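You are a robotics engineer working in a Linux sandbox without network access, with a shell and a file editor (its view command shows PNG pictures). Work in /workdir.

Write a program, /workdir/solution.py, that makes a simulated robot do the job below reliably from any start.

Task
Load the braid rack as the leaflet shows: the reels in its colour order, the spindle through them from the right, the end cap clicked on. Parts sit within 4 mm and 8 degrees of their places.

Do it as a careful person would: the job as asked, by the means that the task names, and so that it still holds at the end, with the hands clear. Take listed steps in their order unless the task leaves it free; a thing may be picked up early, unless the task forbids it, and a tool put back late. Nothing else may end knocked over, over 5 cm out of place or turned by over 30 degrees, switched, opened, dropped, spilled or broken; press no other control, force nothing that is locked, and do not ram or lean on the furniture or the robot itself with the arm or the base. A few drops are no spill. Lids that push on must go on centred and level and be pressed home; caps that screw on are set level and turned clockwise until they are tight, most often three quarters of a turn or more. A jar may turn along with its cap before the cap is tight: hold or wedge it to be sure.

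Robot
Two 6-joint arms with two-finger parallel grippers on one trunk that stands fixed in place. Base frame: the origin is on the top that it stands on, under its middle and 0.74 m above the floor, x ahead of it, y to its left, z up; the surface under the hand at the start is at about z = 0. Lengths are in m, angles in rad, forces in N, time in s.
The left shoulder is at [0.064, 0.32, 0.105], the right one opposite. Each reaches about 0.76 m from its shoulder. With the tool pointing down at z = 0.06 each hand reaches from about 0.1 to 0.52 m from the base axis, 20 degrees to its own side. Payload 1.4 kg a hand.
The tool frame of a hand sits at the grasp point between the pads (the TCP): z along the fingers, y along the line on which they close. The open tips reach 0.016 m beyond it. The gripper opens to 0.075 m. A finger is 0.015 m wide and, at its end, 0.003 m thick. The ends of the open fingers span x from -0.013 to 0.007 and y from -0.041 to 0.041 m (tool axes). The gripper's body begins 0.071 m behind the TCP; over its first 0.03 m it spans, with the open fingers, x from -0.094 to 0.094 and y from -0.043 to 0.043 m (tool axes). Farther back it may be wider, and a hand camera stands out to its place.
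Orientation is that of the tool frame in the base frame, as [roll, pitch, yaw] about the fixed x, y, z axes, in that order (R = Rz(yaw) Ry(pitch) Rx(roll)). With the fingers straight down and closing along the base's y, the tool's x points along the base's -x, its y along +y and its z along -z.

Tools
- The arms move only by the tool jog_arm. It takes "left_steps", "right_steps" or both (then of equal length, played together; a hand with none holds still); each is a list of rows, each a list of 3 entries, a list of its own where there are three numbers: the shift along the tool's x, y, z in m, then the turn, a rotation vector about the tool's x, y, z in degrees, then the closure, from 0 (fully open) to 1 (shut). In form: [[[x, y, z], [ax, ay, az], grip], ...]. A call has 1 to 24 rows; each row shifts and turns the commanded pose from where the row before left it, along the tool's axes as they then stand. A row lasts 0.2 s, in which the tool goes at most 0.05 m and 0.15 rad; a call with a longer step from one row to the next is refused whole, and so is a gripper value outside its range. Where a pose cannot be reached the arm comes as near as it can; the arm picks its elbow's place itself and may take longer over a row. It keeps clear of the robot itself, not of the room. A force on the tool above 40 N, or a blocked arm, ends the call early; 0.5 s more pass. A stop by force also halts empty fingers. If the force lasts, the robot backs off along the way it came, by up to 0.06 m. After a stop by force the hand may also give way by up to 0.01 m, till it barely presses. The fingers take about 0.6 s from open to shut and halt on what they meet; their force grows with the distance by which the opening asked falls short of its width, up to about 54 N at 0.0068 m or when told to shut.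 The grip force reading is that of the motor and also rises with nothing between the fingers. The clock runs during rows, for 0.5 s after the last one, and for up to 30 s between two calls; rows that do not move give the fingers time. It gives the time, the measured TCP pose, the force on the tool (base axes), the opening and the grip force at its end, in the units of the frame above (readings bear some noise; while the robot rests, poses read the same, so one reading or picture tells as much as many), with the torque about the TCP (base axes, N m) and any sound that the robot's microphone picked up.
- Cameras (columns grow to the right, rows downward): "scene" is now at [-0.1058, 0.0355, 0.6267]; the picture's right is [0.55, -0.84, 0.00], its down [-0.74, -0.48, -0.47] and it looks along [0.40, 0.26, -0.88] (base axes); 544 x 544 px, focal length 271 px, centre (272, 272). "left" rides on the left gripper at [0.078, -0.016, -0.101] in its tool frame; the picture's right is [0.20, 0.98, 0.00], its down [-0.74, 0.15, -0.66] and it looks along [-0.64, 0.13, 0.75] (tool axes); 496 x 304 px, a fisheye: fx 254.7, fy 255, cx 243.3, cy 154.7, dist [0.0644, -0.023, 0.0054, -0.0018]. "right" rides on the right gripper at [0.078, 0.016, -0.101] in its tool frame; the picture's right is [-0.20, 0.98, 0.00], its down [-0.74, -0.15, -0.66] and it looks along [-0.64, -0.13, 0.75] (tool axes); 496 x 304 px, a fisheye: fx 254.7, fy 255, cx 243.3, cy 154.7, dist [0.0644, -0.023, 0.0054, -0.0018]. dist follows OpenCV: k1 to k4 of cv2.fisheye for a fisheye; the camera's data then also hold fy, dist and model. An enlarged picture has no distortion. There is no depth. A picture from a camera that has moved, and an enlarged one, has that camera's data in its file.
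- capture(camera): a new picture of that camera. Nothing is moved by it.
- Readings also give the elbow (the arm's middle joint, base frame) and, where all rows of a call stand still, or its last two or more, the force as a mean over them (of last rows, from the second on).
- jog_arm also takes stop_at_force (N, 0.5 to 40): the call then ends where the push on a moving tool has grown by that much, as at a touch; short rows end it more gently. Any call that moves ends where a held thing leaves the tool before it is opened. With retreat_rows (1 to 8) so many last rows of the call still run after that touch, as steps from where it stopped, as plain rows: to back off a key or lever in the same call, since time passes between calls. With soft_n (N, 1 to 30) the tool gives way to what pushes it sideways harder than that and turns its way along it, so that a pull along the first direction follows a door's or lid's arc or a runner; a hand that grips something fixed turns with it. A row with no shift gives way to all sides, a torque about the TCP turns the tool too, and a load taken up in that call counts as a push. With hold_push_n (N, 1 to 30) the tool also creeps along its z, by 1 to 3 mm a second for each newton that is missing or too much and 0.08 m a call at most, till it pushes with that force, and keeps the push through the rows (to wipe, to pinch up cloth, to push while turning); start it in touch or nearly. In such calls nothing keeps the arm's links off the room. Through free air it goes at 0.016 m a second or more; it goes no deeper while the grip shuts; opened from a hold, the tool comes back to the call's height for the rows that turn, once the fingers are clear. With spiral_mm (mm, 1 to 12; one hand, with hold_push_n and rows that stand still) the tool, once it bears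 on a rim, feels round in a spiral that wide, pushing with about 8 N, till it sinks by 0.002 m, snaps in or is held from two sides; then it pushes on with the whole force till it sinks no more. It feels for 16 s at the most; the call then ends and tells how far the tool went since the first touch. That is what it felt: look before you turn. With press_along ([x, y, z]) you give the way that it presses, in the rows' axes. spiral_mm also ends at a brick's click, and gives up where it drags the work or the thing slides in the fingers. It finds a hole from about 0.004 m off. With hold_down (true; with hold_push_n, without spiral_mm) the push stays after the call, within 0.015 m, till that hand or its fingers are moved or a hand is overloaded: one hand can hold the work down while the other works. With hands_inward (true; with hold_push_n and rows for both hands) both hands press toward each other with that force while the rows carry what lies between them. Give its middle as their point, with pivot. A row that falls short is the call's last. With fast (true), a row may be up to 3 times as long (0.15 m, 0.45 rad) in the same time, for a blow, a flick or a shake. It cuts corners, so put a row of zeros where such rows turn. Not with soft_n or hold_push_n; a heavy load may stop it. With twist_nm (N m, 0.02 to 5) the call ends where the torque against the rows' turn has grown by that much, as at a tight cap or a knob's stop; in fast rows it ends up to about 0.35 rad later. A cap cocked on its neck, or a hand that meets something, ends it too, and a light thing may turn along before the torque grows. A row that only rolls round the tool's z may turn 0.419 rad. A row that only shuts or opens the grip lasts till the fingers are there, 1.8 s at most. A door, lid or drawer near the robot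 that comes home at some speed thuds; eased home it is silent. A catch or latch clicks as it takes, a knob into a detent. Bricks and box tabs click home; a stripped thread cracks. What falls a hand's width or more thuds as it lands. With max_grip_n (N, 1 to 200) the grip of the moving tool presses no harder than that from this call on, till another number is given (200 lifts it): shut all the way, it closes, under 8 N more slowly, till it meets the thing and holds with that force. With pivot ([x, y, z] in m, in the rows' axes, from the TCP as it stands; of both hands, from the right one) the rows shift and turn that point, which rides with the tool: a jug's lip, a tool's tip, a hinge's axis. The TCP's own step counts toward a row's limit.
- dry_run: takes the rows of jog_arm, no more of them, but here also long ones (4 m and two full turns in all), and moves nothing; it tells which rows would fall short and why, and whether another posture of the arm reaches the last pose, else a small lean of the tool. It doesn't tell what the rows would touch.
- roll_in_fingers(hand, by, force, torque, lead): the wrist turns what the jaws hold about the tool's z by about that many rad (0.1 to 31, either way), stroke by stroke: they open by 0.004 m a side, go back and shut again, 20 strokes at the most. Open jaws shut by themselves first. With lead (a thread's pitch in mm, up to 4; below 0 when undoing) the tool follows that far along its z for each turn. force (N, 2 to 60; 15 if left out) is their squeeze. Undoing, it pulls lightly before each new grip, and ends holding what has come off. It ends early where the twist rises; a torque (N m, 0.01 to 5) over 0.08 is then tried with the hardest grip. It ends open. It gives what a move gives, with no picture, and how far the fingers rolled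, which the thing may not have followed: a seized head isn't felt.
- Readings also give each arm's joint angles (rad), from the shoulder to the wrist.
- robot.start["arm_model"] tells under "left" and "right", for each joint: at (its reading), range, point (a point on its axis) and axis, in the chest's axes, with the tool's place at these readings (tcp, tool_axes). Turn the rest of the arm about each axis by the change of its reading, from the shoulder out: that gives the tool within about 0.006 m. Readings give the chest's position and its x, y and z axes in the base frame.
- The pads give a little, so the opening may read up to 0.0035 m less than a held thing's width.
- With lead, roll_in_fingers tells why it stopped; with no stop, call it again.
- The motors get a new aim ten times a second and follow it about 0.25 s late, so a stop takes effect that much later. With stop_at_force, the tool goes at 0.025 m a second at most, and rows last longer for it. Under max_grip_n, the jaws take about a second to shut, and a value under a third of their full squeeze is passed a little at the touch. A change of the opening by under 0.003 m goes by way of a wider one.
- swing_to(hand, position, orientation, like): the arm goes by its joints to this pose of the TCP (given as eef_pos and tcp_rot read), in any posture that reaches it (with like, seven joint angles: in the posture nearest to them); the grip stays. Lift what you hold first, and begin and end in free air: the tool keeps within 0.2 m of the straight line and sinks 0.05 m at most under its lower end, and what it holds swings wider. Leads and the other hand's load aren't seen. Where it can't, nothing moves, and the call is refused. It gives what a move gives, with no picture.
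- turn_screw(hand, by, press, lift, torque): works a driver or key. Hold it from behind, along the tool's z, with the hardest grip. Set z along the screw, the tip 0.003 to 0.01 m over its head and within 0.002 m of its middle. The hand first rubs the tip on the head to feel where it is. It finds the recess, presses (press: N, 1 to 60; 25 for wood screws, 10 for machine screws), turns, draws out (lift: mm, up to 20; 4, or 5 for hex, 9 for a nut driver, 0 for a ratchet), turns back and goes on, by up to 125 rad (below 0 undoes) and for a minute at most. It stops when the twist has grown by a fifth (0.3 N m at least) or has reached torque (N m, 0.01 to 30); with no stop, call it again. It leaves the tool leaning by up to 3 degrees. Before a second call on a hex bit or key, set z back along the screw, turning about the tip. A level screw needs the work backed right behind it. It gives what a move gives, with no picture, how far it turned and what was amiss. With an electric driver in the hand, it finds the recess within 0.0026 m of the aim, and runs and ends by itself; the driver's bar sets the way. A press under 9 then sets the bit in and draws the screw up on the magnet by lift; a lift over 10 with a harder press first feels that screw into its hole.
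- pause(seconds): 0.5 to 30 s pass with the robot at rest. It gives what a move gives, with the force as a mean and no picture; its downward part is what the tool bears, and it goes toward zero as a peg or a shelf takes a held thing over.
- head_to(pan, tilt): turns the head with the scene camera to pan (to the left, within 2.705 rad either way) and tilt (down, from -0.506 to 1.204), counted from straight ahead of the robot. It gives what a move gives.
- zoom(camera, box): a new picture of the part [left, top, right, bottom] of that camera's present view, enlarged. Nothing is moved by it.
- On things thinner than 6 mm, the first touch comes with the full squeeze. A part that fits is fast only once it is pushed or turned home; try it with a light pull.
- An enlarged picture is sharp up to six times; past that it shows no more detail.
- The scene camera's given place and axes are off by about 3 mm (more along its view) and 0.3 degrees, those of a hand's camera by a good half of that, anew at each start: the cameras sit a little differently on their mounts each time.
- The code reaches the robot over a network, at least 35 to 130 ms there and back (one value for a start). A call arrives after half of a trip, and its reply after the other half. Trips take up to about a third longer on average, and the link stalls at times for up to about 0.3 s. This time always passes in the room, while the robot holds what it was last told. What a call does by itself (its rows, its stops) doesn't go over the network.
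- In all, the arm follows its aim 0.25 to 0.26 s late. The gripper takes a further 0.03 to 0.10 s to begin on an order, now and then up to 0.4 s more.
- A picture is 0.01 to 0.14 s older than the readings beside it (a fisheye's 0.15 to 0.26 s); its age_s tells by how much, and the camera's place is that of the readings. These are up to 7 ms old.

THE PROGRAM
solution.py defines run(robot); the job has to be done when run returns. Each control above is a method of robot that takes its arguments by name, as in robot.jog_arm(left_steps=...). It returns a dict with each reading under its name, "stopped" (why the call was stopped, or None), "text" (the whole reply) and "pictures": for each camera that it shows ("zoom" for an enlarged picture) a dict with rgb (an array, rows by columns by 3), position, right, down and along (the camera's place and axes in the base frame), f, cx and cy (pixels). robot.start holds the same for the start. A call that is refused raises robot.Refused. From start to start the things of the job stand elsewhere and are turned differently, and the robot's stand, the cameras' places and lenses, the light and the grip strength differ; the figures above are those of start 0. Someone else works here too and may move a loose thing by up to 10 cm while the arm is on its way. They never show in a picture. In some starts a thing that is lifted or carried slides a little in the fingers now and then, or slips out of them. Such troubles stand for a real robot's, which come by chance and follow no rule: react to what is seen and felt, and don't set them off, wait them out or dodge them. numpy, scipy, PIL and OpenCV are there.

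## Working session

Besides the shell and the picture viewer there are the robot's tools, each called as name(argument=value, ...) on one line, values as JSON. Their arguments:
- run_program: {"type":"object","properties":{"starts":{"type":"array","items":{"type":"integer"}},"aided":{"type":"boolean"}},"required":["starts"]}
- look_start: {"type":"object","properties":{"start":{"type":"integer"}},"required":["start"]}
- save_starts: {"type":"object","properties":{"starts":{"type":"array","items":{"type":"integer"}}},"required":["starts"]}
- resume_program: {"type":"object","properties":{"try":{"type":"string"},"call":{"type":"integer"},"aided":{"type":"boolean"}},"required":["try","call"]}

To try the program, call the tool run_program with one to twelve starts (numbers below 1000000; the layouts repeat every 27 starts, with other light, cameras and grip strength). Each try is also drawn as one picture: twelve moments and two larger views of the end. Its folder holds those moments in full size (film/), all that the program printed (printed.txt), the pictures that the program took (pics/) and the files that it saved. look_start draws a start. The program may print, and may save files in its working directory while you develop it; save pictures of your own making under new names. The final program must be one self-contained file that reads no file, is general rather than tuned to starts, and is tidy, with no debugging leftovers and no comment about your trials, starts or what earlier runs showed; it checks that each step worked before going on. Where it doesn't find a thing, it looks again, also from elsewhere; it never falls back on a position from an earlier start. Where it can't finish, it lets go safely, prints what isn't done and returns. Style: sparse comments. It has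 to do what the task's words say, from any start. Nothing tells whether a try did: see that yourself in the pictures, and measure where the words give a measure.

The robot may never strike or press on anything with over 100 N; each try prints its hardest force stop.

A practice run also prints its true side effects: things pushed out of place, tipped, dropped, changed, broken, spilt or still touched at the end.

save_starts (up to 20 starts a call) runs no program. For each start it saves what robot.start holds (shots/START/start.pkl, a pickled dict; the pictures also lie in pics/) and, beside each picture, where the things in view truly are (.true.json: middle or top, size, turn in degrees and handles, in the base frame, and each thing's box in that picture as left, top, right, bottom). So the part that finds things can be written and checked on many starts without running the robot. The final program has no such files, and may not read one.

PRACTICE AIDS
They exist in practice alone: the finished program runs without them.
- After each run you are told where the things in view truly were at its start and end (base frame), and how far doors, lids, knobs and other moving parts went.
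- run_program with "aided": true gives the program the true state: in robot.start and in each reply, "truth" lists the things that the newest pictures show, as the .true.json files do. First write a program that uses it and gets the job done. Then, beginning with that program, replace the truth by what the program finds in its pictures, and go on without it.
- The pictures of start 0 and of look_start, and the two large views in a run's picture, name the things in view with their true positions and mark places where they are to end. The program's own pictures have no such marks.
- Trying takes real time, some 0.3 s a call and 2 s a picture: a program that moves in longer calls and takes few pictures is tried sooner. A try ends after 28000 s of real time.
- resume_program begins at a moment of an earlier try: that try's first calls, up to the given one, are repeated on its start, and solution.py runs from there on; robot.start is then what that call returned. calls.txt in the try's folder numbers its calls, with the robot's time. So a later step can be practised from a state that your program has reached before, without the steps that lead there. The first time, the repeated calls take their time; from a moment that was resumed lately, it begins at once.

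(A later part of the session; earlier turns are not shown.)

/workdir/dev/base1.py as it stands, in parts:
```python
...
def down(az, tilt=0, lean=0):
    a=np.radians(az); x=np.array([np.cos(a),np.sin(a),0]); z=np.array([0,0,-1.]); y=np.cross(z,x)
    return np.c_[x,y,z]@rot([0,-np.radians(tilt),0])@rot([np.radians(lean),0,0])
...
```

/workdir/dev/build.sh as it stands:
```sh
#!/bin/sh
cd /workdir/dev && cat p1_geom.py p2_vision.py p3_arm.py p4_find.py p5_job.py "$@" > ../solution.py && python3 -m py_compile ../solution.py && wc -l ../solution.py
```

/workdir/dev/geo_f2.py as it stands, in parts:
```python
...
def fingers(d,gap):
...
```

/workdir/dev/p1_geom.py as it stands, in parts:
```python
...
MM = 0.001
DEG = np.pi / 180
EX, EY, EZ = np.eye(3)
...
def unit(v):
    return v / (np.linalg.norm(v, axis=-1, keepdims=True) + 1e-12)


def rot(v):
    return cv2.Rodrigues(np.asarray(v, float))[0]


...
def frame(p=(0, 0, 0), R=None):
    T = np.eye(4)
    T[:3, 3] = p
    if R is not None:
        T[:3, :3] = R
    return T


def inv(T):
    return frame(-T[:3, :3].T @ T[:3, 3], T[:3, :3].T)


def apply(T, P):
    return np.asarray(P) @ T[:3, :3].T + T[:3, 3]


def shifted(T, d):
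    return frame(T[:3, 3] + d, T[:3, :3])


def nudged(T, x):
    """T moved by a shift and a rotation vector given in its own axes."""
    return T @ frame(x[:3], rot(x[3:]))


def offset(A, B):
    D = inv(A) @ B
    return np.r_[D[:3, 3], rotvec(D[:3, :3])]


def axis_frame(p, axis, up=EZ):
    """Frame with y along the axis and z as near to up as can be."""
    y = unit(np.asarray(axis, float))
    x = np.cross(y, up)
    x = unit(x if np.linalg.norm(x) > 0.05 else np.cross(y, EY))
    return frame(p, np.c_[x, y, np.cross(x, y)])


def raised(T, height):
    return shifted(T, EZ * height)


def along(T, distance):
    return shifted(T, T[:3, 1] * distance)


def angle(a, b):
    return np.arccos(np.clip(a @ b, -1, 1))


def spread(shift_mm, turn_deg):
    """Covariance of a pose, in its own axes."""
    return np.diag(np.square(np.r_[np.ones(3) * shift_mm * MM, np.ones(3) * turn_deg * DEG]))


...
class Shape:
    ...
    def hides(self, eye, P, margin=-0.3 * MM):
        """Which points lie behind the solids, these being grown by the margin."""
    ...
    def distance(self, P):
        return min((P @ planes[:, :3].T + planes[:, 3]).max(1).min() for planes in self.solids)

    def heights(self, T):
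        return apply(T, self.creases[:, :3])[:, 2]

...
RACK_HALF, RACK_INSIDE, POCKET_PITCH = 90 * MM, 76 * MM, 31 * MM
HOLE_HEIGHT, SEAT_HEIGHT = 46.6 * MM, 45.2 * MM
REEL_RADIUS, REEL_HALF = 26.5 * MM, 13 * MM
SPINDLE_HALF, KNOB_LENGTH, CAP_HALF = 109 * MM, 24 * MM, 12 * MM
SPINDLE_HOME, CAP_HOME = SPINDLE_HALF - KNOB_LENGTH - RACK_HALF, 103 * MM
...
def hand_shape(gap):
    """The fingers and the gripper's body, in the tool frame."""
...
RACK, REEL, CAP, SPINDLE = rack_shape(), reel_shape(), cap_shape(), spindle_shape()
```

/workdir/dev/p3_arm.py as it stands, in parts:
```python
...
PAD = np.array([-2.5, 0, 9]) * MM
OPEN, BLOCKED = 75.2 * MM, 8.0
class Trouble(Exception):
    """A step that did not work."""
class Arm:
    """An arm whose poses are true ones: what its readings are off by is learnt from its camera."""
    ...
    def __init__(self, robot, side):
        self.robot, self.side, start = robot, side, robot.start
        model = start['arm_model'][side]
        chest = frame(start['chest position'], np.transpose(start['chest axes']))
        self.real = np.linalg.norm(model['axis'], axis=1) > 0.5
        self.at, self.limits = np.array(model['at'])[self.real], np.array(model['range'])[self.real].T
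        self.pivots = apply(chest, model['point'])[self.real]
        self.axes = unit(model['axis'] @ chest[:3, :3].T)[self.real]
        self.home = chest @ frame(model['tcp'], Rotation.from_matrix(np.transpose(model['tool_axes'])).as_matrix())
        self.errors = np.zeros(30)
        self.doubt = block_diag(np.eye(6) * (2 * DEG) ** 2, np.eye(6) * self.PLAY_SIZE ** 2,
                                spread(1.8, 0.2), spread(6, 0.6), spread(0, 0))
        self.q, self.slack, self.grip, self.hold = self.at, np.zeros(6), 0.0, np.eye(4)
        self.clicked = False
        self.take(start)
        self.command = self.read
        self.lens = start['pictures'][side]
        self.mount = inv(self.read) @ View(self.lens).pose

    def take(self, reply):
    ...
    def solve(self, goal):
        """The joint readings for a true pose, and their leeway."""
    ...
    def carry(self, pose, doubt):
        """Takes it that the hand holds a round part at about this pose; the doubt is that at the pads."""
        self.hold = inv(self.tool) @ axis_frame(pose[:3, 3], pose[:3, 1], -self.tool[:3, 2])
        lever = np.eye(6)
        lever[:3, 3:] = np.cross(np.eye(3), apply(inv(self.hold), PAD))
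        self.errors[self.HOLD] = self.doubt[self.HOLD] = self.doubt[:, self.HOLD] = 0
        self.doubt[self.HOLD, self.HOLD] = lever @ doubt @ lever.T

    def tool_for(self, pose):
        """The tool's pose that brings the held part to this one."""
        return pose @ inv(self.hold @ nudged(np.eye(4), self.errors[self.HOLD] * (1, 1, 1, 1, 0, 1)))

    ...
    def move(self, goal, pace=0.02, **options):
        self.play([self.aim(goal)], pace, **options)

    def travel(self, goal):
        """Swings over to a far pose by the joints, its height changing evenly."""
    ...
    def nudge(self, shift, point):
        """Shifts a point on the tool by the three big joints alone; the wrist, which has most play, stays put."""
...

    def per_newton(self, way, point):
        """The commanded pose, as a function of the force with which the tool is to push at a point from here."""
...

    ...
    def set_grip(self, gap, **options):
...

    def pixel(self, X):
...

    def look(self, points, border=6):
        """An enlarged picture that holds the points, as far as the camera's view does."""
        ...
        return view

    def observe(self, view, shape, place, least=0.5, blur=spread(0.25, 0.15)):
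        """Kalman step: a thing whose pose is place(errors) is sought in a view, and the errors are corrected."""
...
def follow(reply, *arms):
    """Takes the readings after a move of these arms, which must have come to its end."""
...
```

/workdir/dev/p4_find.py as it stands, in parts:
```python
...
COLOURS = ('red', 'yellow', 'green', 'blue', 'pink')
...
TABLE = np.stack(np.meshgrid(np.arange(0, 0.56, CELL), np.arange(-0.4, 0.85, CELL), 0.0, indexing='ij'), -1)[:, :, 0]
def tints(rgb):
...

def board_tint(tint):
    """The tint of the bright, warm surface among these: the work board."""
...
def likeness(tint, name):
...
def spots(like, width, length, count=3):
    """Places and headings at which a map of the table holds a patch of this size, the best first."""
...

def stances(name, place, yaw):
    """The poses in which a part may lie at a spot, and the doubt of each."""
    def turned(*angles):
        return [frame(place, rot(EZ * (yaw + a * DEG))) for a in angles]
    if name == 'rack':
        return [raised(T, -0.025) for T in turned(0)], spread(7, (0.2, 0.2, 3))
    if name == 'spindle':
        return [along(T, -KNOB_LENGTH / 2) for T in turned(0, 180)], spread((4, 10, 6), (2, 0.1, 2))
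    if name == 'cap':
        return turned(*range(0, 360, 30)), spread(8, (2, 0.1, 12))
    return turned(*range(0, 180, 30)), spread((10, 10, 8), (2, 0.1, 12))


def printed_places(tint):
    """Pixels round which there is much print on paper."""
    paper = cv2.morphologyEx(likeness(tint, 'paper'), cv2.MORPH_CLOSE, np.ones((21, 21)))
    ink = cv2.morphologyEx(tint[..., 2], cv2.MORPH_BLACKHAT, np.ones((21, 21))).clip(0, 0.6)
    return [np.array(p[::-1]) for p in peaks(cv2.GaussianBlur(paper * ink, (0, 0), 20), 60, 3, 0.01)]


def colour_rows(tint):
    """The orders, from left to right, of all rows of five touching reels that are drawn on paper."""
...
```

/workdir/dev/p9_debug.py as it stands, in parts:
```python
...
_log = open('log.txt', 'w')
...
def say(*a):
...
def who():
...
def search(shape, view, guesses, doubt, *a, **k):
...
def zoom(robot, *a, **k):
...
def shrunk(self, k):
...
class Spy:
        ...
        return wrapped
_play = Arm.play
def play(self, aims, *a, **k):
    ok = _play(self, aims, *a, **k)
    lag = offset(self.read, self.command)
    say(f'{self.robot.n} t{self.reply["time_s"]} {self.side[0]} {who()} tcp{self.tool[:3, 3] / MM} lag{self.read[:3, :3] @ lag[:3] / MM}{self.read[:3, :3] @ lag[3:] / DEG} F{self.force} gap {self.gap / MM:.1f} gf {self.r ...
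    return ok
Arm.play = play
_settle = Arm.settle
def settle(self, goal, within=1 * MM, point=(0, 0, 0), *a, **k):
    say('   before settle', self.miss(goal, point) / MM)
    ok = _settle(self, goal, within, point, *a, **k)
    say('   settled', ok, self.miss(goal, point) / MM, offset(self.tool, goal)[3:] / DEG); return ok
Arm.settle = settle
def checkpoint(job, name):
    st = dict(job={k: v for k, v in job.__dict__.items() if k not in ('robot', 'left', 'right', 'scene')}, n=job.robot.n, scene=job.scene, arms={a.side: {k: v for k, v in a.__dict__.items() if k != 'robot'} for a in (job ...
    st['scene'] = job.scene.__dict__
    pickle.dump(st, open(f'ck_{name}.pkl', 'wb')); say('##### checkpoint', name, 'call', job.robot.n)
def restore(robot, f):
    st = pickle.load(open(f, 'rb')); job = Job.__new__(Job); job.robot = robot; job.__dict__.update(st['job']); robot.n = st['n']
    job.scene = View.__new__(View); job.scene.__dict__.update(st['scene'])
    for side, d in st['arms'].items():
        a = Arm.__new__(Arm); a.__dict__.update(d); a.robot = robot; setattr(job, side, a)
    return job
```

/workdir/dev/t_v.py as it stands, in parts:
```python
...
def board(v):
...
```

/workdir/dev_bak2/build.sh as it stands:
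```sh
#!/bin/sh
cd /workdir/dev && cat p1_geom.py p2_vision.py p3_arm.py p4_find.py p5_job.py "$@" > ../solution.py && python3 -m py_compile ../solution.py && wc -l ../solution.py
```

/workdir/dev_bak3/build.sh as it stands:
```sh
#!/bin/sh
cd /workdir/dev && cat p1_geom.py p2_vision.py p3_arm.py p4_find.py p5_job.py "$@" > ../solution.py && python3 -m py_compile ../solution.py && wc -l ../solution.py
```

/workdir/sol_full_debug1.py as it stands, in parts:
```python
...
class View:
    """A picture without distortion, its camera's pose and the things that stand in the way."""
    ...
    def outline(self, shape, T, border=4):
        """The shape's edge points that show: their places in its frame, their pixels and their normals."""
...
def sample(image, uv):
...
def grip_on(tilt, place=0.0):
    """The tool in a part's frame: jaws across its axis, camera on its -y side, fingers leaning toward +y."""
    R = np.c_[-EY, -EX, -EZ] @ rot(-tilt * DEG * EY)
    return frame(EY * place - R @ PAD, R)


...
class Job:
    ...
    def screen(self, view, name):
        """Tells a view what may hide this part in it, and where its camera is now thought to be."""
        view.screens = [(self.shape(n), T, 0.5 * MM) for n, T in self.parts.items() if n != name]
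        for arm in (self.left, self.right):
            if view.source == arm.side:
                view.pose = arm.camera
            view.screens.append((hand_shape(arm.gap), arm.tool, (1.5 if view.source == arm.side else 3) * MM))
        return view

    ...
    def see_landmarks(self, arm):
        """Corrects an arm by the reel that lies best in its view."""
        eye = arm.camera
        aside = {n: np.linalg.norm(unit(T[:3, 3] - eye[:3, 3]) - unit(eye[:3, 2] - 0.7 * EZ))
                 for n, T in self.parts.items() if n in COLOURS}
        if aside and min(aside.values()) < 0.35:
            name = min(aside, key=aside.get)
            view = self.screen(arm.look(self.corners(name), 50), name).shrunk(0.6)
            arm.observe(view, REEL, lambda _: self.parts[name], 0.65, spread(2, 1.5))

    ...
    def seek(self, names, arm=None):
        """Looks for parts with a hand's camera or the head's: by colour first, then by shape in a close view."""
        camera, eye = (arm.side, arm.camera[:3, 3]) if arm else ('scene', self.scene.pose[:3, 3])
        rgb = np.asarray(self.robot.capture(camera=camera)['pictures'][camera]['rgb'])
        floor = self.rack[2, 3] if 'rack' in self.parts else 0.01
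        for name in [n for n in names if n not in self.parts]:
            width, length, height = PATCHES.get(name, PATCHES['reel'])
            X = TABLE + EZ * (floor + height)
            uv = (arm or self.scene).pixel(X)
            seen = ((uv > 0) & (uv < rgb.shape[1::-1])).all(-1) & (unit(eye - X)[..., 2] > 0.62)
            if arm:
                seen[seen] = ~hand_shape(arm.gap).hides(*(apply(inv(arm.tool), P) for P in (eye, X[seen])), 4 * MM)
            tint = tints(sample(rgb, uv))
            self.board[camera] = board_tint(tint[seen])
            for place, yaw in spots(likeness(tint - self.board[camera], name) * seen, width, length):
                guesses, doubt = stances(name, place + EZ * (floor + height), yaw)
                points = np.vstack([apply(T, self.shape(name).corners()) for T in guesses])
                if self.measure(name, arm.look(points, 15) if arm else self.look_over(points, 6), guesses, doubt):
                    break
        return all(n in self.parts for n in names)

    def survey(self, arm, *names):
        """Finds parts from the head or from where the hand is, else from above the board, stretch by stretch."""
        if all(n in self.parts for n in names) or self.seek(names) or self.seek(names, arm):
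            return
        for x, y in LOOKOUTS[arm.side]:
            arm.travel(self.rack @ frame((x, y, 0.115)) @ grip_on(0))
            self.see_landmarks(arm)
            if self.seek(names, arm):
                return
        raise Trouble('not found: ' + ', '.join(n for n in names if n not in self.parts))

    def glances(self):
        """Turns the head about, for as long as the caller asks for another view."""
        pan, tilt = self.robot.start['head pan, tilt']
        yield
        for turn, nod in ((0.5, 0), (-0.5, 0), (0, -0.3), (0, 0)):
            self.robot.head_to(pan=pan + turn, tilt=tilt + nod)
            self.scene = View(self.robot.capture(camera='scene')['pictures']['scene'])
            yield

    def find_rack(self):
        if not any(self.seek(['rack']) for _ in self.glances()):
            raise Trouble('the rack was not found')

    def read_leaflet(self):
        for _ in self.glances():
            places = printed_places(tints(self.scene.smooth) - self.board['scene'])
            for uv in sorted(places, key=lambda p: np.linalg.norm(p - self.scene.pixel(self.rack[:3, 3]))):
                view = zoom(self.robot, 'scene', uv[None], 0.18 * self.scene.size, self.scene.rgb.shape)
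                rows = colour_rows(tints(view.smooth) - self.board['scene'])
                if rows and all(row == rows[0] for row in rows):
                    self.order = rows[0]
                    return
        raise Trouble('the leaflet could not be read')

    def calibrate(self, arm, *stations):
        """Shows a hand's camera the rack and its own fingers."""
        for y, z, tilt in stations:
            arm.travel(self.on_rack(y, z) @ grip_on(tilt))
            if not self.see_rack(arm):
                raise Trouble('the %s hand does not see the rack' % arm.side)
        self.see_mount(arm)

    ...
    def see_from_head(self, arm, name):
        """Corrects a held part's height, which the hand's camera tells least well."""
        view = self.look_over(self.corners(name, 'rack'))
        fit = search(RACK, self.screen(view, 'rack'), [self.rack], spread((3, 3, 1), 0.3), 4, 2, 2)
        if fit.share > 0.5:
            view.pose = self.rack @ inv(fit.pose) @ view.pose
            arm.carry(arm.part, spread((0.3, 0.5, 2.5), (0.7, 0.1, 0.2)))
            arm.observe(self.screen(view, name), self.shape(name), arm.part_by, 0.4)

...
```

```bash
cd /workdir/dev; sed -i 's/^def angle(a, b):/def between(a, b):/' p1_geom.py; python3 - <<'P'
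s=open('p4_find.py').read()
i=s.index("def stances(");j=s.index("def printed_places")
s=s[:i]+s[j:]
open('p4_find.py','w').write(s)
P
cat > p5_job.py <<'P'


# ---------------------------------------------------------------- the parts and how they are held

TIP, MOUTH = EY * SPINDLE_HALF, -EY * CAP_HALF
FLIP = frame(R=rot(EZ * np.pi))
SPARE = 22 * MM


def grip_on(tilt, place=0.0, height=0.0):
    """The tool in a part's frame: jaws across its axis, camera on its -y side, fingers leaning toward +y."""
    R = np.c_[-EY, -EX, -EZ] @ rot(-tilt * DEG * EY)
    return frame(EY * place + EZ * height - R @ PAD, R)


def makeshifts(place):
    """Grips, each with a cost, that serve to take up a part that lies badly and set it down again."""
    return [(10 + 0.02 * abs(tilt) + 0.1 * abs(y) + 0.1 * z, side @ grip_on(tilt, (side[1, 1] * place + y) * MM, z * MM))
            for side in (np.eye(4), FLIP) for tilt in (-48, -42, -30, -15, 0, 15, 30, 42, 48)
            for y in (-4, 0, 4) for z in (0, 3)]


def hand_points(arm, width):
    """Points on the camera's case and on the fingers, as they hold a thing this wide and open round it."""
    edge = np.array([(7, 2, -64), (6.7, 0, 16), (-5.9, 0, 16), (-42.5, 1.3, -28), (-94, 2, -62)]) * MM
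    edge = np.vstack([np.linspace(a, b, 16) for a, b in zip(edge, edge[1:])]) + EY * (width / 2 - 1 * MM)
    back = np.linspace((7, 3, 16), (7, 23, -50), 8) * MM + EY * (width + SPARE) / 2
    finger = np.vstack([edge, edge + EY * (SPARE / 2 + 3 * MM), back])
    case = np.array(list(itertools.product((-21, 0, 21), (-21, 0, 21), (2, -23)))) * MM
    return np.vstack([finger, finger * (1, -1, 1), apply(arm.mount, case)])


def best_of(options, *reckonings):
    """The cheapest of (cost, choice) pairs; the reckonings add to a cost and are made only where that matters."""
    best = np.inf, None
    for cost, choice in sorted(options, key=lambda option: option[0]):
        for reckon in reckonings:
            cost += reckon(*choice) if cost < best[0] else 0
        best = (cost, choice) if cost < best[0] else best
    return best


# patch: what it shows from above; heights, yaws, tilts: how it may lie, first of all and else; doubt: of such a guess;
# least: the share of its edges that must show where it is expected; width, force, grips, makeshifts: how it is held.
Kind = collections.namedtuple('Kind', 'shape patch heights yaws tilts doubt least width force grips makeshifts',
                              defaults=[None] * 5)
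KINDS = dict.fromkeys(COLOURS, Kind(
    REEL, (0.04, 0.04), (0.029, 0.013, 0.047, 0.066, 0.085), range(0, 180, 30), (0, 30, -30, 60, -60, 90),
    ((10, 10, 8), (2, 0.1, 12)), 0.55, 2 * REEL_RADIUS, 30,
    [(0.3 * abs(y) + 0.03 * abs(tilt - 10), grip_on(tilt, y * MM)) for tilt in range(-3, 28, 3) for y in range(-4, 3)],
    makeshifts(0)))
KINDS['cap'] = Kind(
    CAP, (0.024, 0.024), (0.019, 0.046, 0.08), range(0, 360, 30), (0, 45, -45, 90, -90),
    (8, (2, 0.1, 12)), 0.4, 24 * MM, 200, [(0, grip_on(-10, 2 * MM, 3.5 * MM))], makeshifts(0))
KINDS['spindle'] = Kind(
    SPINDLE, (0.008, 0.19), (0.022, 0.008, 0.045), (0, 180), (0, 7, -7),
    ((4, 14, 6), (2, 0.1, 2)), 0.3, 24 * MM, 200,
    [(0.5 * z, grip_on(28, 10 * MM - SPINDLE_HALF, z * MM)) for z in (0, 2)], makeshifts(12 - SPINDLE_HALF / MM))
KINDS['rack'] = Kind(RACK, (0.09, 0.18), (0.025,), (0,), (0,), (7, (0.2, 0.2, 3)))


def stances(name, spot, yaw, eye, tumbled):
    """The poses in which a part may lie that shows, from the eye, at a spot, and the doubt of each."""
    kind, count = KINDS[name], None if tumbled else 1
    places = [spot + (eye - spot) * (h - kind.heights[0]) / (eye - spot)[2] for h in kind.heights[:count]]
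    turns = [rot(EZ * (yaw + a * DEG)) @ rot(EX * tilt * DEG)
             for tilt in kind.tilts[:count] for a in list(kind.yaws)[:1 if abs(tilt) == 90 else None]]
    middle = frame({'rack': -EZ * kind.heights[0], 'spindle': -EY * KNOB_LENGTH / 2}.get(name, 0))
    shift, (tilt, roll, turn) = kind.doubt
    return [frame(p, R) @ middle for p in places for R in turns], spread(shift, (turn if tumbled else tilt, roll, turn))


# ---------------------------------------------------------------- looking

LOOKOUTS = {'left': ((0.03, 0.2), (0.03, 0.32), (-0.07, 0.2), (-0.05, 0.36), (0.04, 0.08), (-0.07, 0.05),
                     (0.03, -0.05), (-0.05, -0.08)),
            'right': ((-0.05, -0.3), (0, -0.4), (0.05, -0.25), (-0.05, -0.15))}
STATIONS = {'left': ((-0.03, 0.115, 0), (0.03, 0.115, 20), (-0.08, 0.115, 10), (0, 0.125, 10)),
            'right': ((-0.11, 0.12, 25), (-0.19, 0.1, 25), (-0.15, 0.11, 15), (-0.22, 0.1, 35))}


class Bench:
    """What is known of the things on the board, and the ways to find it out."""

    def __init__(self, robot):
        self.robot = robot
        self.left, self.right = Arm(robot, 'left'), Arm(robot, 'right')
        self.scene = View(robot.start['pictures']['scene'])
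        self.parts, self.board, self.order = {}, {}, []

    @property
    def rack(self):
        return self.parts['rack']

    def on_rack(self, y, z):
        return self.rack @ frame((0, y, z))

    def corners(self, *names):
        return np.vstack([apply(self.parts[n], KINDS[n].shape.corners()) for n in names])

    def screen(self, view, name):
        """Tells a view what may hide this part in it, and where its camera is now thought to be."""
        view.screens = [(KINDS[n].shape, T, 0.5 * MM) for n, T in self.parts.items() if n != name]
        for arm in (self.left, self.right):
            if view.source == arm.side:
                view.pose = arm.camera
            view.screens.append((hand_shape(arm.gap), arm.tool, (1.5 if view.source == arm.side else 3) * MM))
        return view

    def look_over(self, points, border=4):
        return zoom(self.robot, 'scene', self.scene.pixel(points), border, self.scene.rgb.shape)

    def see_rack(self, arm, view):
        return arm.observe(self.screen(view, 'rack'), RACK, lambda _: self.rack, 0.35)

    def see_landmarks(self, arm):
        """Corrects an arm by the reel that lies best in its view."""
        eye = arm.camera
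        aside = {n: between(unit(T[:3, 3] - eye[:3, 3]), unit(eye[:3, 2] - 0.7 * EZ))
                 for n, T in self.parts.items() if n in COLOURS}
        if aside and min(aside.values()) < 0.35:
            name = min(aside, key=aside.get)
            view = self.screen(arm.look(self.corners(name), 50), name).shrunk(0.6)
            arm.observe(view, REEL, lambda _: self.parts[name], 0.65, spread(2, 1.5))

    def see_held(self, arm, name, fresh=False):
        """Learns from one picture how a held part sits and where the hand is; tells which of the two showed."""
        self.parts[name] = arm.part
        view = self.screen(arm.look(self.corners(name, 'rack'), 8), name)
        for doubt, least in ((spread(1, (1, 0.1, 1)), 0.6), (spread((2, 4, 4), (8, 0.1, 2)), 0.45))[fresh:]:
            arm.carry(arm.part, doubt)
            held = arm.observe(view, KINDS[name].shape, arm.part_by, least)
            if held:
                break
        self.parts[name] = arm.part
        placed = self.see_rack(arm, view)
        self.parts[name] = arm.part
        return held, placed

    def see_from_head(self, arm, name):
        """Corrects a held part's height, which the hand's camera tells least well."""
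        view = self.look_over(self.corners(name, 'rack'))
        fit = search(RACK, self.screen(view, 'rack'), [self.rack], spread((3, 3, 1), 0.3), 4, 2, 2)
        if fit.share > 0.5:
            view.pose = self.rack @ inv(fit.pose) @ view.pose
            arm.carry(arm.part, spread((0.3, 0.5, 2.5), (0.7, 0.1, 0.2)))
            arm.observe(self.screen(view, name), KINDS[name].shape, arm.part_by, 0.4)

    def measure(self, name, view, guesses, doubt, least=0.55):
        """Seeks a part near the guesses in a view and notes its pose; tells whether it was there."""
        shape, view = KINDS[name].shape, self.screen(view, name)
        if np.trace(doubt[:3, :3]) > (8 * MM) ** 2:
            coarse = view.shrunk(np.linalg.norm(guesses[0][:3, 3] - view.pose[:3, 3]) / view.f / (0.45 * MM))
            fit = search(shape, coarse, guesses, doubt, min(600 // len(guesses), 24), 10 + len(guesses) // 6)
            guesses, doubt = [fit.pose], spread(2, (1, 0.1, 2))
        fit = search(shape, view, guesses, doubt)
        if fit.share < least or fit.support < 30:
            return False
        if name in COLOURS:
            uv = view.outline(REEL, fit.pose)[1]
            tint = tints(sample(view.smooth, (uv[None] + uv.mean(0)) / 2)) - self.board[view.source]
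            if likeness(tint, name).mean() < 0.25:
                return False
        self.parts[name] = fit.pose
        return True

    def overview(self, arm, level):
        """The tints, against the board's, that a camera shows on the cells of a level, and which cells it shows."""
        camera, eye = (arm.side, arm.camera[:3, 3]) if arm else ('scene', self.scene.pose[:3, 3])
        rgb = np.asarray(self.robot.capture(camera=camera)['pictures'][camera]['rgb'])

        def cells(height):
            X = TABLE + EZ * (level + height)
            uv = (arm or self.scene).pixel(X)
            seen = ((uv > 0) & (uv < rgb.shape[1::-1])).all(-1) & (unit(eye - X)[..., 2] > 0.62)
            if arm:
                seen[seen] = ~hand_shape(arm.gap).hides(*(apply(inv(arm.tool), P) for P in (eye, X[seen])), 4 * MM)
            if 'rack' in self.parts:
                seen &= apply(inv(self.rack), X)[..., 0] < 0.13
            return tints(sample(rgb, uv)), seen
        tint, seen = cells(0)
        self.board[camera] = board_tint(tint[seen])
        return camera, eye, cells

    def seek(self, names, arm=None, tumbled=False):
        """Looks for parts with a hand's camera or the head's: by colour first, then by shape in a close view."""
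        level = self.rack[2, 3] if 'rack' in self.parts else 0.01
        camera, eye, cells = self.overview(arm, level)
        for name in [n for n in names if n not in self.parts]:
            kind = KINDS[name]
            tint, seen = cells(kind.heights[0])
            for place, yaw in spots(likeness(tint - self.board[camera], name) * seen, *kind.patch):
                guesses, doubt = stances(name, place + EZ * (level + kind.heights[0]), yaw, eye, tumbled)
                points = np.vstack([apply(T, kind.shape.corners()) for T in guesses])
                if self.measure(name, arm.look(points, 15) if arm else self.look_over(points, 6), guesses, doubt):
                    break
        return all(n in self.parts for n in names)

    def survey(self, arm, names, tumbled=False):
        """Finds parts from the head or from where the hand is, else from above the board, stretch by stretch."""
        arm.grip = 0.0
        if self.seek(names, None, tumbled) or self.seek(names, arm, tumbled):
            return True
        for k, (x, y) in enumerate(LOOKOUTS[arm.side]):
            arm.travel(self.rack @ frame((x, y, 0.115)) @ grip_on(0))
            self.see_landmarks(arm)
            if self.seek(names, arm, tumbled) or k % 3 == 1 and self.seek(names, None, tumbled):
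                return True
        return False

    def glances(self):
        """Turns the head about, for as long as the caller asks for another view."""
        pan, tilt = self.robot.start['head pan, tilt']
        yield
        for turn, nod in ((0.5, 0), (-0.5, 0), (0, -0.3), (0, 0)):
            self.robot.head_to(pan=pan + turn, tilt=tilt + nod)
            self.scene = View(self.robot.capture(camera='scene')['pictures']['scene'])
            yield

    def find_rack(self):
        if not any(self.seek(['rack']) for _ in self.glances()):
            raise Trouble('the rack was not found')

    def find_rack_again(self):
        old = self.parts.pop('rack')
        if not self.seek(['rack']):
            self.parts['rack'] = old

    def read_leaflet(self):
        for _ in self.glances():
            places = printed_places(tints(self.scene.smooth) - self.board['scene'])
            for uv in sorted(places, key=lambda p: np.linalg.norm(p - self.scene.pixel(self.rack[:3, 3]))):
                view = zoom(self.robot, 'scene', uv[None], 0.18 * self.scene.size, self.scene.rgb.shape)
                rows = colour_rows(tints(view.smooth) - self.board['scene'])
                if rows and all(row == rows[0] for row in rows):
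                    self.order = rows[0]
                    return
        raise Trouble('the leaflet could not be read')

    def calibrate(self, arm):
        """Shows a hand's camera the rack from two places, and its own fingers."""
        sightings = 0
        for y, z, tilt in STATIONS[arm.side]:
            arm.travel(self.on_rack(y, z) @ grip_on(tilt))
            sightings += self.see_rack(arm, arm.look(self.corners('rack')))
            if sightings == 2:
                hand = hand_shape(arm.gap)
                arm.observe(arm.look(apply(arm.tool, hand.creases[:, :3])), hand, arm.tool_by)
                self.overview(arm, self.rack[2, 3])
                return
        raise Trouble('the %s hand does not see the rack' % arm.side)


# ---------------------------------------------------------------- handling

class Handler(Bench):
    """Takes parts up, carries them, pushes them along and sets them down."""

    def __init__(self, robot):
        super().__init__(robot)
        self.grip, self.failures = None, 0

    def room(self, name, points):
        return min(KINDS[n].shape.distance(apply(inv(T), points)) for n, T in self.parts.items() if n != name)

    def crowding(self, arm, name, pose, grip):
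        """The cost of the hand's want of room, if it held a part by this grip at this pose."""
        P = apply(pose @ grip, hand_points(arm, KINDS[name].width))
        floor = min(self.rack[2, 3], KINDS[name].shape.heights(pose).min())
        room = min(P[:, 2].min() - floor, self.room(name, P)) / MM
        return max(4 - room, 0) + max(-room, 0)

    def strain(self, arm, tool):
        """The cost of the joints' want of leeway at and over this pose."""
        return 50 * max(0.05 - min(arm.solve(raised(tool, h))[1] for h in (0, 0.04)), 0)

    def depot(self, name, yaw=0):
        """A place for a part on the stretch of board that the spindle comes in over, which has to be clear."""
        return self.on_rack(-0.22, KINDS[name].width / 2) @ frame(R=rot(EZ * yaw * DEG))

    def plan(self, arm, name, goal):
        """How to turn a part's frame and how to grip it there, and whether that grip also suits the goal."""
        kind, pose, depot = KINDS[name], self.parts[name], self.depot(name)
        upright = inv(pose) @ axis_frame(pose[:3, 3], pose[:3, 1])
        turns = [upright @ side @ frame(R=rot(EY * roll * DEG)) for roll in range(0, 360, 15)
                 for side in (np.eye(4), FLIP)[:1 + (name in COLOURS)]]
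        options = [(cost + 6 * abs(tool[2, 1]), (turn, grip, there))
                   for grips, there in ((kind.grips, goal), (kind.makeshifts, depot)) for cost, grip in grips
                   for turn in turns for tool in [pose @ turn @ grip] if tool[2, 2] < -0.55]
        cost, choice = best_of(options, lambda turn, grip, there: self.crowding(arm, name, there, grip),
                               lambda turn, grip, there: self.crowding(arm, name, pose @ turn, grip),
                               lambda turn, grip, there: self.strain(arm, pose @ turn @ grip),
                               lambda turn, grip, there: self.strain(arm, goal @ grip) if there is goal else 0)
        if cost > 35:
            raise Trouble('the hand cannot get at it')
        return choice[0], choice[1], choice[2] is goal

    def clearance(self, arm, tool, name=None):
        """How much higher than this the hand, and the part that it holds, pass over everything."""
        low = apply(tool, hand_points(arm, arm.gap))[:, 2].min()
        if arm.holds:
            low = min(low, KINDS[name].shape.heights(tool @ inv(arm.tool) @ arm.part).min())
        top = max(KINDS[n].shape.heights(T).max() for n, T in self.parts.items() if n != name)
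        return max(top + 0.012, self.rack[2, 3] + 0.09) - low

    def rise(self, arm, name=None):
        height = self.clearance(arm, arm.tool, name)
        if height > 5 * MM:
            arm.move(raised(arm.tool, height))

    def go_over(self, arm, tool, name=None, least=0.0):
        self.rise(arm, name)
        arm.travel(raised(tool, max(self.clearance(arm, tool, name), least)))

    def park(self, arm):
        goal = self.on_rack(0.25 if arm is self.left else -0.48, 0.115) @ grip_on(0)
        if np.linalg.norm(offset(arm.tool, goal)[:3]) > 0.04:
            self.rise(arm)
            arm.travel(goal)

    def release(self, arm, name=None):
        arm.set_grip(arm.gap + SPARE if arm.grip == 1 else arm.gap)
        self.rise(arm, name)

    def bring(self, arm, pose, within):
        goal = arm.tool_for(pose)
        arm.move(goal, 0.015)
        arm.settle(goal, within, apply(inv(goal), pose[:3, 3]))

    def slide(self, arm, name, pose, way, stride=5 * MM, steer=0.0):
        """Pushes a part along a way toward a pose, in short steps, till it is blocked; tells how far it fell short."""
        usual = np.clip(arm.lag(way), 1 * MM, 3 * MM)
        for step in range(40):
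            short = way @ (pose[:3, 3] - arm.part[:3, 3])
            if short < 1.5 * MM or arm.lag(way) > usual + 7 * MM or -way @ arm.force > BLOCKED:
                break
            x = offset(arm.tool, arm.tool_for(shifted(pose, -short * way)))
            x[:3] *= max(0, 1 - 0.7 * MM / np.linalg.norm(x[:3]))
            arm.play([shifted(nudged(arm.command, steer * x), way * min(short + 1 * MM, stride))], 0.006)
            if steer and step % 3 == 1:
                self.check_hold(arm, name)
        if arm.lag(way) > usual + 3 * MM:
            arm.play([shifted(arm.command, way * (usual + 2 * MM - arm.lag(way)))])
        return short

    def draw_out(self, arm, name):
        """Draws a held spindle out of the rack's holes, or the cap off its tip, if it is there."""
        end, mouth, way = (TIP, RACK_HALF, -1) if name == 'spindle' else (MOUTH, RACK_HALF + 15 * MM, 1)
        x, y, z = apply(inv(self.on_rack(0, HOLE_HEIGHT)) @ arm.part, end)
        depth = mouth + 8 * MM - way * y
        if name not in COLOURS and np.hypot(x, z) < 7 * MM and depth > 0:
            way = way * self.rack[:3, 1]
            if self.slide(arm, name, shifted(arm.part, depth * way), way, 8 * MM) > 6 * MM:
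                raise Trouble('it is stuck')

    def pick(self, arm, name, turn, grip):
        kind = KINDS[name]
        arm.grip = 1 - (kind.width + SPARE) / OPEN
        self.go_over(arm, self.parts[name] @ turn @ grip, name, 0.05)
        for height, doubt in ((0.025, spread((8, 8, 6), (3, 0.1, 4))), (0, spread(2, (1, 0.1, 1.5)))):
            if not self.measure(name, arm.look(self.corners(name), 25), [self.parts[name]], doubt, kind.least):
                raise Trouble('it is not where it was')
            goal = self.parts[name] @ turn @ grip
            goal = shifted(goal, height * unit(EZ - goal[:3, 1] * goal[2, 1]))
            arm.move(goal, stop_at_force=18)
            arm.settle(goal, 1.5 * MM, PAD)
        arm.set_grip(0, max_grip_n=kind.force)
        self.parts[name], self.grip = self.parts[name] @ turn, grip
        arm.carry(self.parts[name], spread(2, 2))
        if abs(arm.gap - kind.width) > 4 * MM:
            raise Trouble('the grip missed it')
        self.draw_out(arm, name)

    def check_hold(self, arm, name, fresh=False):
        """Looks whether the part still sits in the fingers as it should; the bar is lowered after failures."""
        held, placed = self.see_held(arm, name, fresh)
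        if not (held and arm.holds):
            raise Trouble('it does not show in the hand')
        grip = inv(arm.part) @ arm.tool
        if max(between(grip[1, :3], self.grip[1, :3]) / (7 * DEG),
               np.linalg.norm(apply(grip, PAD) - apply(self.grip, PAD)) / (5.5 * MM)) > 1 + 0.2 * self.failures:
            raise Trouble('it has shifted in the fingers')
        if fresh and not placed:
            self.find_rack_again()
            raise Trouble('the rack is not where it was')

    def fetch(self, arm, name, goal, over):
        """Takes a part up by a grip that suits its goal and carries it over a pose."""
        turn, grip, suits = self.plan(arm, name, goal)
        self.pick(arm, name, turn, grip)
        if not suits:
            raise Trouble('it lies badly')
        self.go_over(arm, arm.tool_for(over), name)
        self.check_hold(arm, name, True)

    def put_down(self, arm, name):
        """Lays a held part on the board, turned so that it can be gripped well."""
        self.draw_out(arm, name)
        self.rise(arm, name)
        self.see_held(arm, name, True)
        kind, grip = KINDS[name], inv(arm.part) @ arm.tool
        usual, sides = min(kind.grips, key=lambda g: g[0])[1], (np.eye(4), FLIP)[:1 + (name in COLOURS)]
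        pose, = best_of([(abs(yaw) / 100, (self.depot(name, yaw),)) for yaw in range(-180, 180, 15)],
                        lambda T: self.crowding(arm, name, T, grip) + self.strain(arm, T @ grip),
                        lambda T: max(15 - self.room(name, apply(T, kind.shape.creases[:, :3])) / MM, 0),
                        lambda T: min(self.strain(arm, T @ side @ usual) for side in sides))[1]
        self.go_over(arm, arm.tool_for(pose), name)
        self.see_held(arm, name)
        self.bring(arm, raised(pose, 0.02), 2 * MM)
        self.slide(arm, name, raised(pose, -6 * MM), -EZ, 3 * MM)
        self.parts[name] = arm.part

    def let_go(self, arm, name):
        """Empties a hand safely and lifts it clear."""
        arm.play([arm.command])
        if arm.holds and not arm.clicked:
            self.put_down(arm, name)
        self.release(arm, name)


# ---------------------------------------------------------------- the job

AIMS = np.array([(0, 0, 0), (0, 0, 0), (0, 0, 2), (0, 0, -2), (2, 0, 0), (-2, 0, 0)]) * MM


class Job(Handler):
    def __init__(self, robot):
        super().__init__(robot)
        self.in_hand = None
        self.undone = [*COLOURS, 'spindle', 'cap']

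    def sits_at(self, name, pose, within):
        """Whether a part was last seen this near a pose; a reel may lie either way round."""
        T = self.parts[name]
        cosine = T[:3, 1] @ pose[:3, 1]
        return (np.linalg.norm(T[:3, 3] - pose[:3, 3]) < within
                and (abs(cosine) if name in COLOURS else cosine) > np.cos(8 * DEG))

    def confirm(self, arm, name, pose, within):
        """Lets go of a part and looks whether it stays at its place."""
        self.parts[name] = pose
        self.release(arm, name)
        view = arm.look(self.corners(name, 'rack'), 8)
        self.see_rack(arm, view)
        if not (self.measure(name, view, [pose], spread(2, (3, 0.1, 3)), KINDS[name].least)
                and self.sits_at(name, pose, within)):
            raise Trouble('it is not seen in its place')

    def load_reel(self, arm, colour):
        pocket = self.order.index(colour)
        seat = self.on_rack((2 - pocket) * POCKET_PITCH, SEAT_HEIGHT)
        if self.sits_at(colour, seat, 6 * MM):
            return
        aside, middle = (along(seat, y * MM) for y in {0: (-4, 0.5), 4: (2, -0.5)}.get(pocket, (-2, 0)))
        self.fetch(arm, colour, seat, aside)
        self.bring(arm, raised(aside, 0.055), 1.5 * MM)
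        self.check_hold(arm, colour)
        if self.slide(arm, colour, raised(aside, 0.02), -EZ, 8 * MM, 0.5) > 6 * MM:
            raise Trouble('something is in its way')
        for y in (0, 0, 2, -2):
            self.bring(arm, raised(along(middle, y * MM), 0.0205), 0.8 * MM)
            self.check_hold(arm, colour)
            if self.slide(arm, colour, raised(along(middle, y * MM), 0.5 * MM), -EZ, 3.5 * MM, 0.5) < 8 * MM:
                return self.confirm(arm, colour, seat, 6 * MM)
        raise Trouble('it does not go into its pocket')

    def approach(self, arm, name, touch, end):
        """Brings a held part's leading end, by sight, in line with where it would touch, and 5 mm short of that."""
        way = unit(touch[:3, :3] @ end)
        self.bring(arm, shifted(touch, -0.016 * way), 1.5 * MM)
        self.check_hold(arm, name)
        self.slide(arm, name, shifted(touch, -0.005 * way), way, 10 * MM, 0.5)
        for step in range(6):
            if step % 2 == 0:
                self.check_hold(arm, name)
                self.see_from_head(arm, name)
            miss = apply(touch, end) - apply(arm.part, end)
            miss -= way * (way @ miss)
            if np.linalg.norm(miss) > 0.9 * MM:
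                arm.nudge(0.8 * miss, apply(inv(arm.tool) @ arm.part, end))
            elif step % 2 == 0:
                return

    def thread_spindle(self, arm, name):
        """Pushes the spindle through the rack as far as the fingers on its knob have room."""
        way, through = self.rack[:3, 1], self.on_rack(SPINDLE_HOME - 5 * MM, HOLE_HEIGHT)
        if self.sits_at(name, through, 7 * MM):
            return
        entry, hole = self.on_rack(-RACK_HALF - SPINDLE_HALF, HOLE_HEIGHT), self.on_rack(-RACK_INSIDE, HOLE_HEIGHT)
        self.fetch(arm, name, through, along(entry, -0.02))
        for aim in AIMS:
            self.approach(arm, name, entry @ frame(aim), TIP)
            if self.slide(arm, name, along(entry, 0.01), way) < 4 * MM:
                break
        else:
            raise Trouble('it does not enter the rack')
        for aim in AIMS[1:]:
            lean = hole @ frame(R=rot(np.cross(EY, aim) / RACK_INSIDE / 1.5)) @ inv(hole)
            legs = ((lean @ along(through, -0.029), lean[:3, :3] @ way, 10 * MM, 0.5),
                    (along(through, -0.015), way, 4 * MM), (through, way, 7 * MM, 0.5))
            if all(self.slide(arm, name, *leg) < 4 * MM for leg in legs):
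                return self.confirm(arm, name, through, 7 * MM)
            self.slide(arm, name, along(arm.part, -0.02), -way)
        raise Trouble('it does not go through')

    def back_up_spindle(self):
        """Sets the right hand's shut fingers behind the knob."""
        arm, stop = self.right, grip_on(36, -SPINDLE_HALF - 7 * MM, -3 * MM)
        behind = self.on_rack(SPINDLE_HOME - 0.022, HOLE_HEIGHT)
        arm.grip = 1.0
        self.go_over(arm, behind @ stop)
        arm.carry(arm.tool @ inv(stop), spread(0, 0))
        for height in (0.025, 0):
            self.see_rack(arm, arm.look(self.corners('rack')))
            self.bring(arm, raised(behind, height), 1.5 * MM)

    def span(self):
        """How far the held cap is from the middle of the spindle that the right hand backs."""
        return self.rack[:3, 1] @ (self.left.part[:3, 3] - self.right.part[:3, 3])

    def squeeze(self):
        """Presses cap and spindle together, harder and harder till the cap clicks, then eases off."""
        axis, before = self.rack[:3, 1], self.span()
        aims = {arm: arm.per_newton(way, arm.part[:3, 3]) for arm, way in ((self.left, -axis), (self.right, axis))}

        def push(*forces):
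            follow(self.robot.jog_arm(**{arm.side + '_steps': arm.rows([aim(f) for f in forces], 0.05)
                                         for arm, aim in aims.items()}), *aims)
        for force in (4, 8, 11, 14, 16, 18, 20, 22):
            push(force, force, force)
            if self.left.clicked or before - self.span() > 15 * MM:
                break
        push(*np.linspace(force, 0, 7)[1:], 0)

    def fit_cap(self, arm, name):
        way, home = self.rack[:3, 1], self.on_rack(CAP_HOME, HOLE_HEIGHT - 0.4 * MM)
        touch, spindle = along(home, 13 * MM), self.on_rack(SPINDLE_HOME, HOLE_HEIGHT)
        if not arm.clicked:
            self.fetch(arm, name, home, along(touch, 0.016))
            self.back_up_spindle()
            for aim in AIMS:
                self.slide(self.right, 'spindle', along(spindle, 5 * MM), way)
                self.right.carry(spindle, spread(0, 0))
                self.parts['spindle'] = spindle
                self.approach(arm, name, touch @ frame(aim), MOUTH)
                self.slide(arm, name, along(home, 2 * MM), -way)
                self.right.take(arm.reply)
                if self.span() < SPINDLE_HALF + 5 * MM and not arm.clicked:
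                    self.squeeze()
                if arm.clicked or self.slide(arm, name, along(touch, 0.008), way) > 4 * MM:
                    break
            self.right.play([shifted(self.right.command, -0.015 * way)], 0.01)
        if not arm.clicked:
            raise Trouble('it was not heard to click on')
        self.confirm(arm, name, home, 5 * MM)

    def find_again(self, arm, name):
        """Looks for a part where it was last, then all over the board."""
        last = self.parts.pop(name, None)
        if last is not None:
            points = apply(last, KINDS[name].shape.corners())
            if self.measure(name, arm.look(points, 25), [last], spread(8, (6, 0.1, 6))):
                return
        if not self.survey(arm, [name], self.failures > 0):
            raise Trouble('it was not found')

    def attempt(self, arm, name, step):
        """Does a step with one part; after a failure the part is set down, sought anew and tried again."""
        self.in_hand = arm, name
        for self.failures in range(8):
            try:
                self.park(self.right if arm is self.left else self.left)
                if self.failures:
                    self.let_go(arm, name)
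                if self.failures or name not in self.parts:
                    self.find_again(arm, name)
                step(arm, name)
                return self.undone.remove(name)
            except (Trouble, self.robot.Refused) as trouble:
                reason = trouble
        raise Trouble('%s: %s' % (name, reason))

    def work(self):
        self.find_rack()
        self.read_leaflet()
        self.calibrate(self.right)
        self.park(self.right)
        self.calibrate(self.left)
        self.survey(self.left, [*COLOURS, 'cap'])
        for colour in self.order:
            self.attempt(self.left, colour, self.load_reel)
        self.attempt(self.right, 'spindle', self.thread_spindle)
        self.attempt(self.left, 'cap', self.fit_cap)

    def finish(self):
        """Leaves both hands empty and clear, whatever became of the job."""
        if self.in_hand is None:
            return
        arm, name = self.in_hand
        other = self.right if arm is self.left else self.left
        for step, *args in ((self.park, other), (self.let_go, arm, name), (self.release, arm, name), (self.park, arm)):
            with contextlib.suppress(Trouble, self.robot.Refused):
                step(*args)


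def run(robot):
    job = Job(robot)
    try:
        job.work()
    except (Trouble, robot.Refused, np.linalg.LinAlgError) as trouble:
        print('Not done: %s (%s)' % (', '.join(n + ' reel' if n in COLOURS else n for n in job.undone), trouble))
    job.finish()
P
python3 - <<'P'
s=open('/workdir/dev/p9_debug.py').read()
def rep(a,b):
    global s
    assert s.count(a)==1,a
    s=s.replace(a,b)
i=s.index('_play = Arm.play');j=s.index('def checkpoint')
s=s[:i]+'''_play = Arm.play
def play(self, aims, *a, **k):
    ok = False
    try:
        _play(self, aims, *a, **k); ok = True
    finally:
        lag = offset(self.read, self.command)
        say(f'{self.robot.n} t{self.reply["time_s"]} {self.side[0]} {who()} tcp{self.tool[:3, 3] / MM} lag{self.read[:3, :3] @ lag[:3] / MM}{self.read[:3, :3] @ lag[3:] / DEG} F{self.force} gap {self.gap / MM:.1f} gf {self.reply[self.side + "_gripper_force"]} {k or ""} {"" if ok else "STOPPED"}')
Arm.play = play
_settle = Arm.settle
def settle(self, goal, within, point):
    miss = lambda: apply(goal, point) - apply(self.tool, point)
    _settle(self, goal, within, point)
    say('   settled', bool(np.linalg.norm(miss()) < within), miss() / MM, offset(self.tool, goal)[3:] / DEG)
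Arm.settle = settle
_best = best_of
def best_of(options, *r):
    t = time.process_time(); b = _best(options, *r)
    g = b[1][1] if len(b[1]) > 1 else b[1][0]
    say(f'  PLAN cost {b[0]:.1f} of {len(options)} in {time.process_time() - t:.1f}s', 'grip', apply(g, PAD) / MM, 'z', g[:3, 2] * 100, 'x', g[:3, 0] * 100, [round(f(*b[1]), 1) for f in r]); return b
_check = Job.check_hold
def check_hold(self, arm, name, fresh=False):
    try: _check(self, arm, name, fresh)
    finally:
        g = inv(arm.part) @ arm.tool
        say(f'  HOLD {name} {between(g[1, :3], self.grip[1, :3]) / DEG:.1f}deg', (apply(g, PAD) - apply(self.grip, PAD)) / MM)
Job.check_hold = check_hold
'''+s[j:]
open('/workdir/dev/p9_debug.py','w').write(s)
P
cat > x11.py <<'P'
_run = run
def run(robot):
    try:
        _run(Spy(robot))
    except Exception:
        say(traceback.format_exc()); print(traceback.format_exc()[-400:])
    _log.flush(); print(*[l.strip()[:70] for l in open('log.txt') if l.startswith(('TROUBLE', '##'))and 'TROUBLE' in l], sep=' | ')
P
./build.sh p9_debug.py x11.py
```

```text
1466 ../solution.py
```

```bash
cd /workdir/dev; python3 - <<'P'
s=open('p5_job.py').read()
def rep(a,b):
    global s
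    assert s.count(a)==1,a
    s=s.replace(a,b)
rep("        if arm.holds:\n            low","        if arm.holds and name:\n            low")
rep("        arm.set_grip(arm.gap + SPARE if arm.grip == 1 else arm.gap)\n","        if arm.grip == 1:\n            arm.set_grip(arm.gap + SPARE)\n")
rep("            raise Trouble('the grip missed it')","            arm.set_grip(kind.width + SPARE)\n            raise Trouble('the grip missed it')")
rep("        arm.grip = 1.0\n","        arm.set_grip(0)\n")
open('p5_job.py','w').write(s)
P
./build.sh p9_debug.py x11.py; cd ..; python3 - <<'P'
import re,glob
for d in sorted(glob.glob('runs/022_start*')):
    out=[];arm=False
    for l in open(d+'/log.txt'):
        if re.search(r'travel<(fit_cap|thread_spindle)',l): arm=True
        if arm and ' rack ' in l and l.startswith('  fit'):
            out.append(re.search(r'share \S+ sup \d+',l).group(0));arm=False
    print(d[-8:],out)
P
```

```text
1468 ../solution.py
start100 ['share 0.47 sup 15', 'share 0.71 sup 91']
start101 []
start102 ['share 0.78 sup 72', 'share 0.79 sup 74', 'share 0.82 sup 72']
start103 ['share 0.74 sup 43', 'share 0.63 sup 67']
start104 ['share 0.80 sup 44', 'share 0.76 sup 54']
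start105 ['share 0.81 sup 54', 'share 0.78 sup 55']
start106 ['share 0.72 sup 45', 'share 0.74 sup 57']
start107 ['share 0.51 sup 32', 'share 0.71 sup 79']
start108 ['share 0.60 sup 32', 'share 0.70 sup 59']
start109 ['share 0.77 sup 49', 'share 0.77 sup 70']
start110 ['share 0.79 sup 49', 'share 0.75 sup 69']
2_start4 []
```

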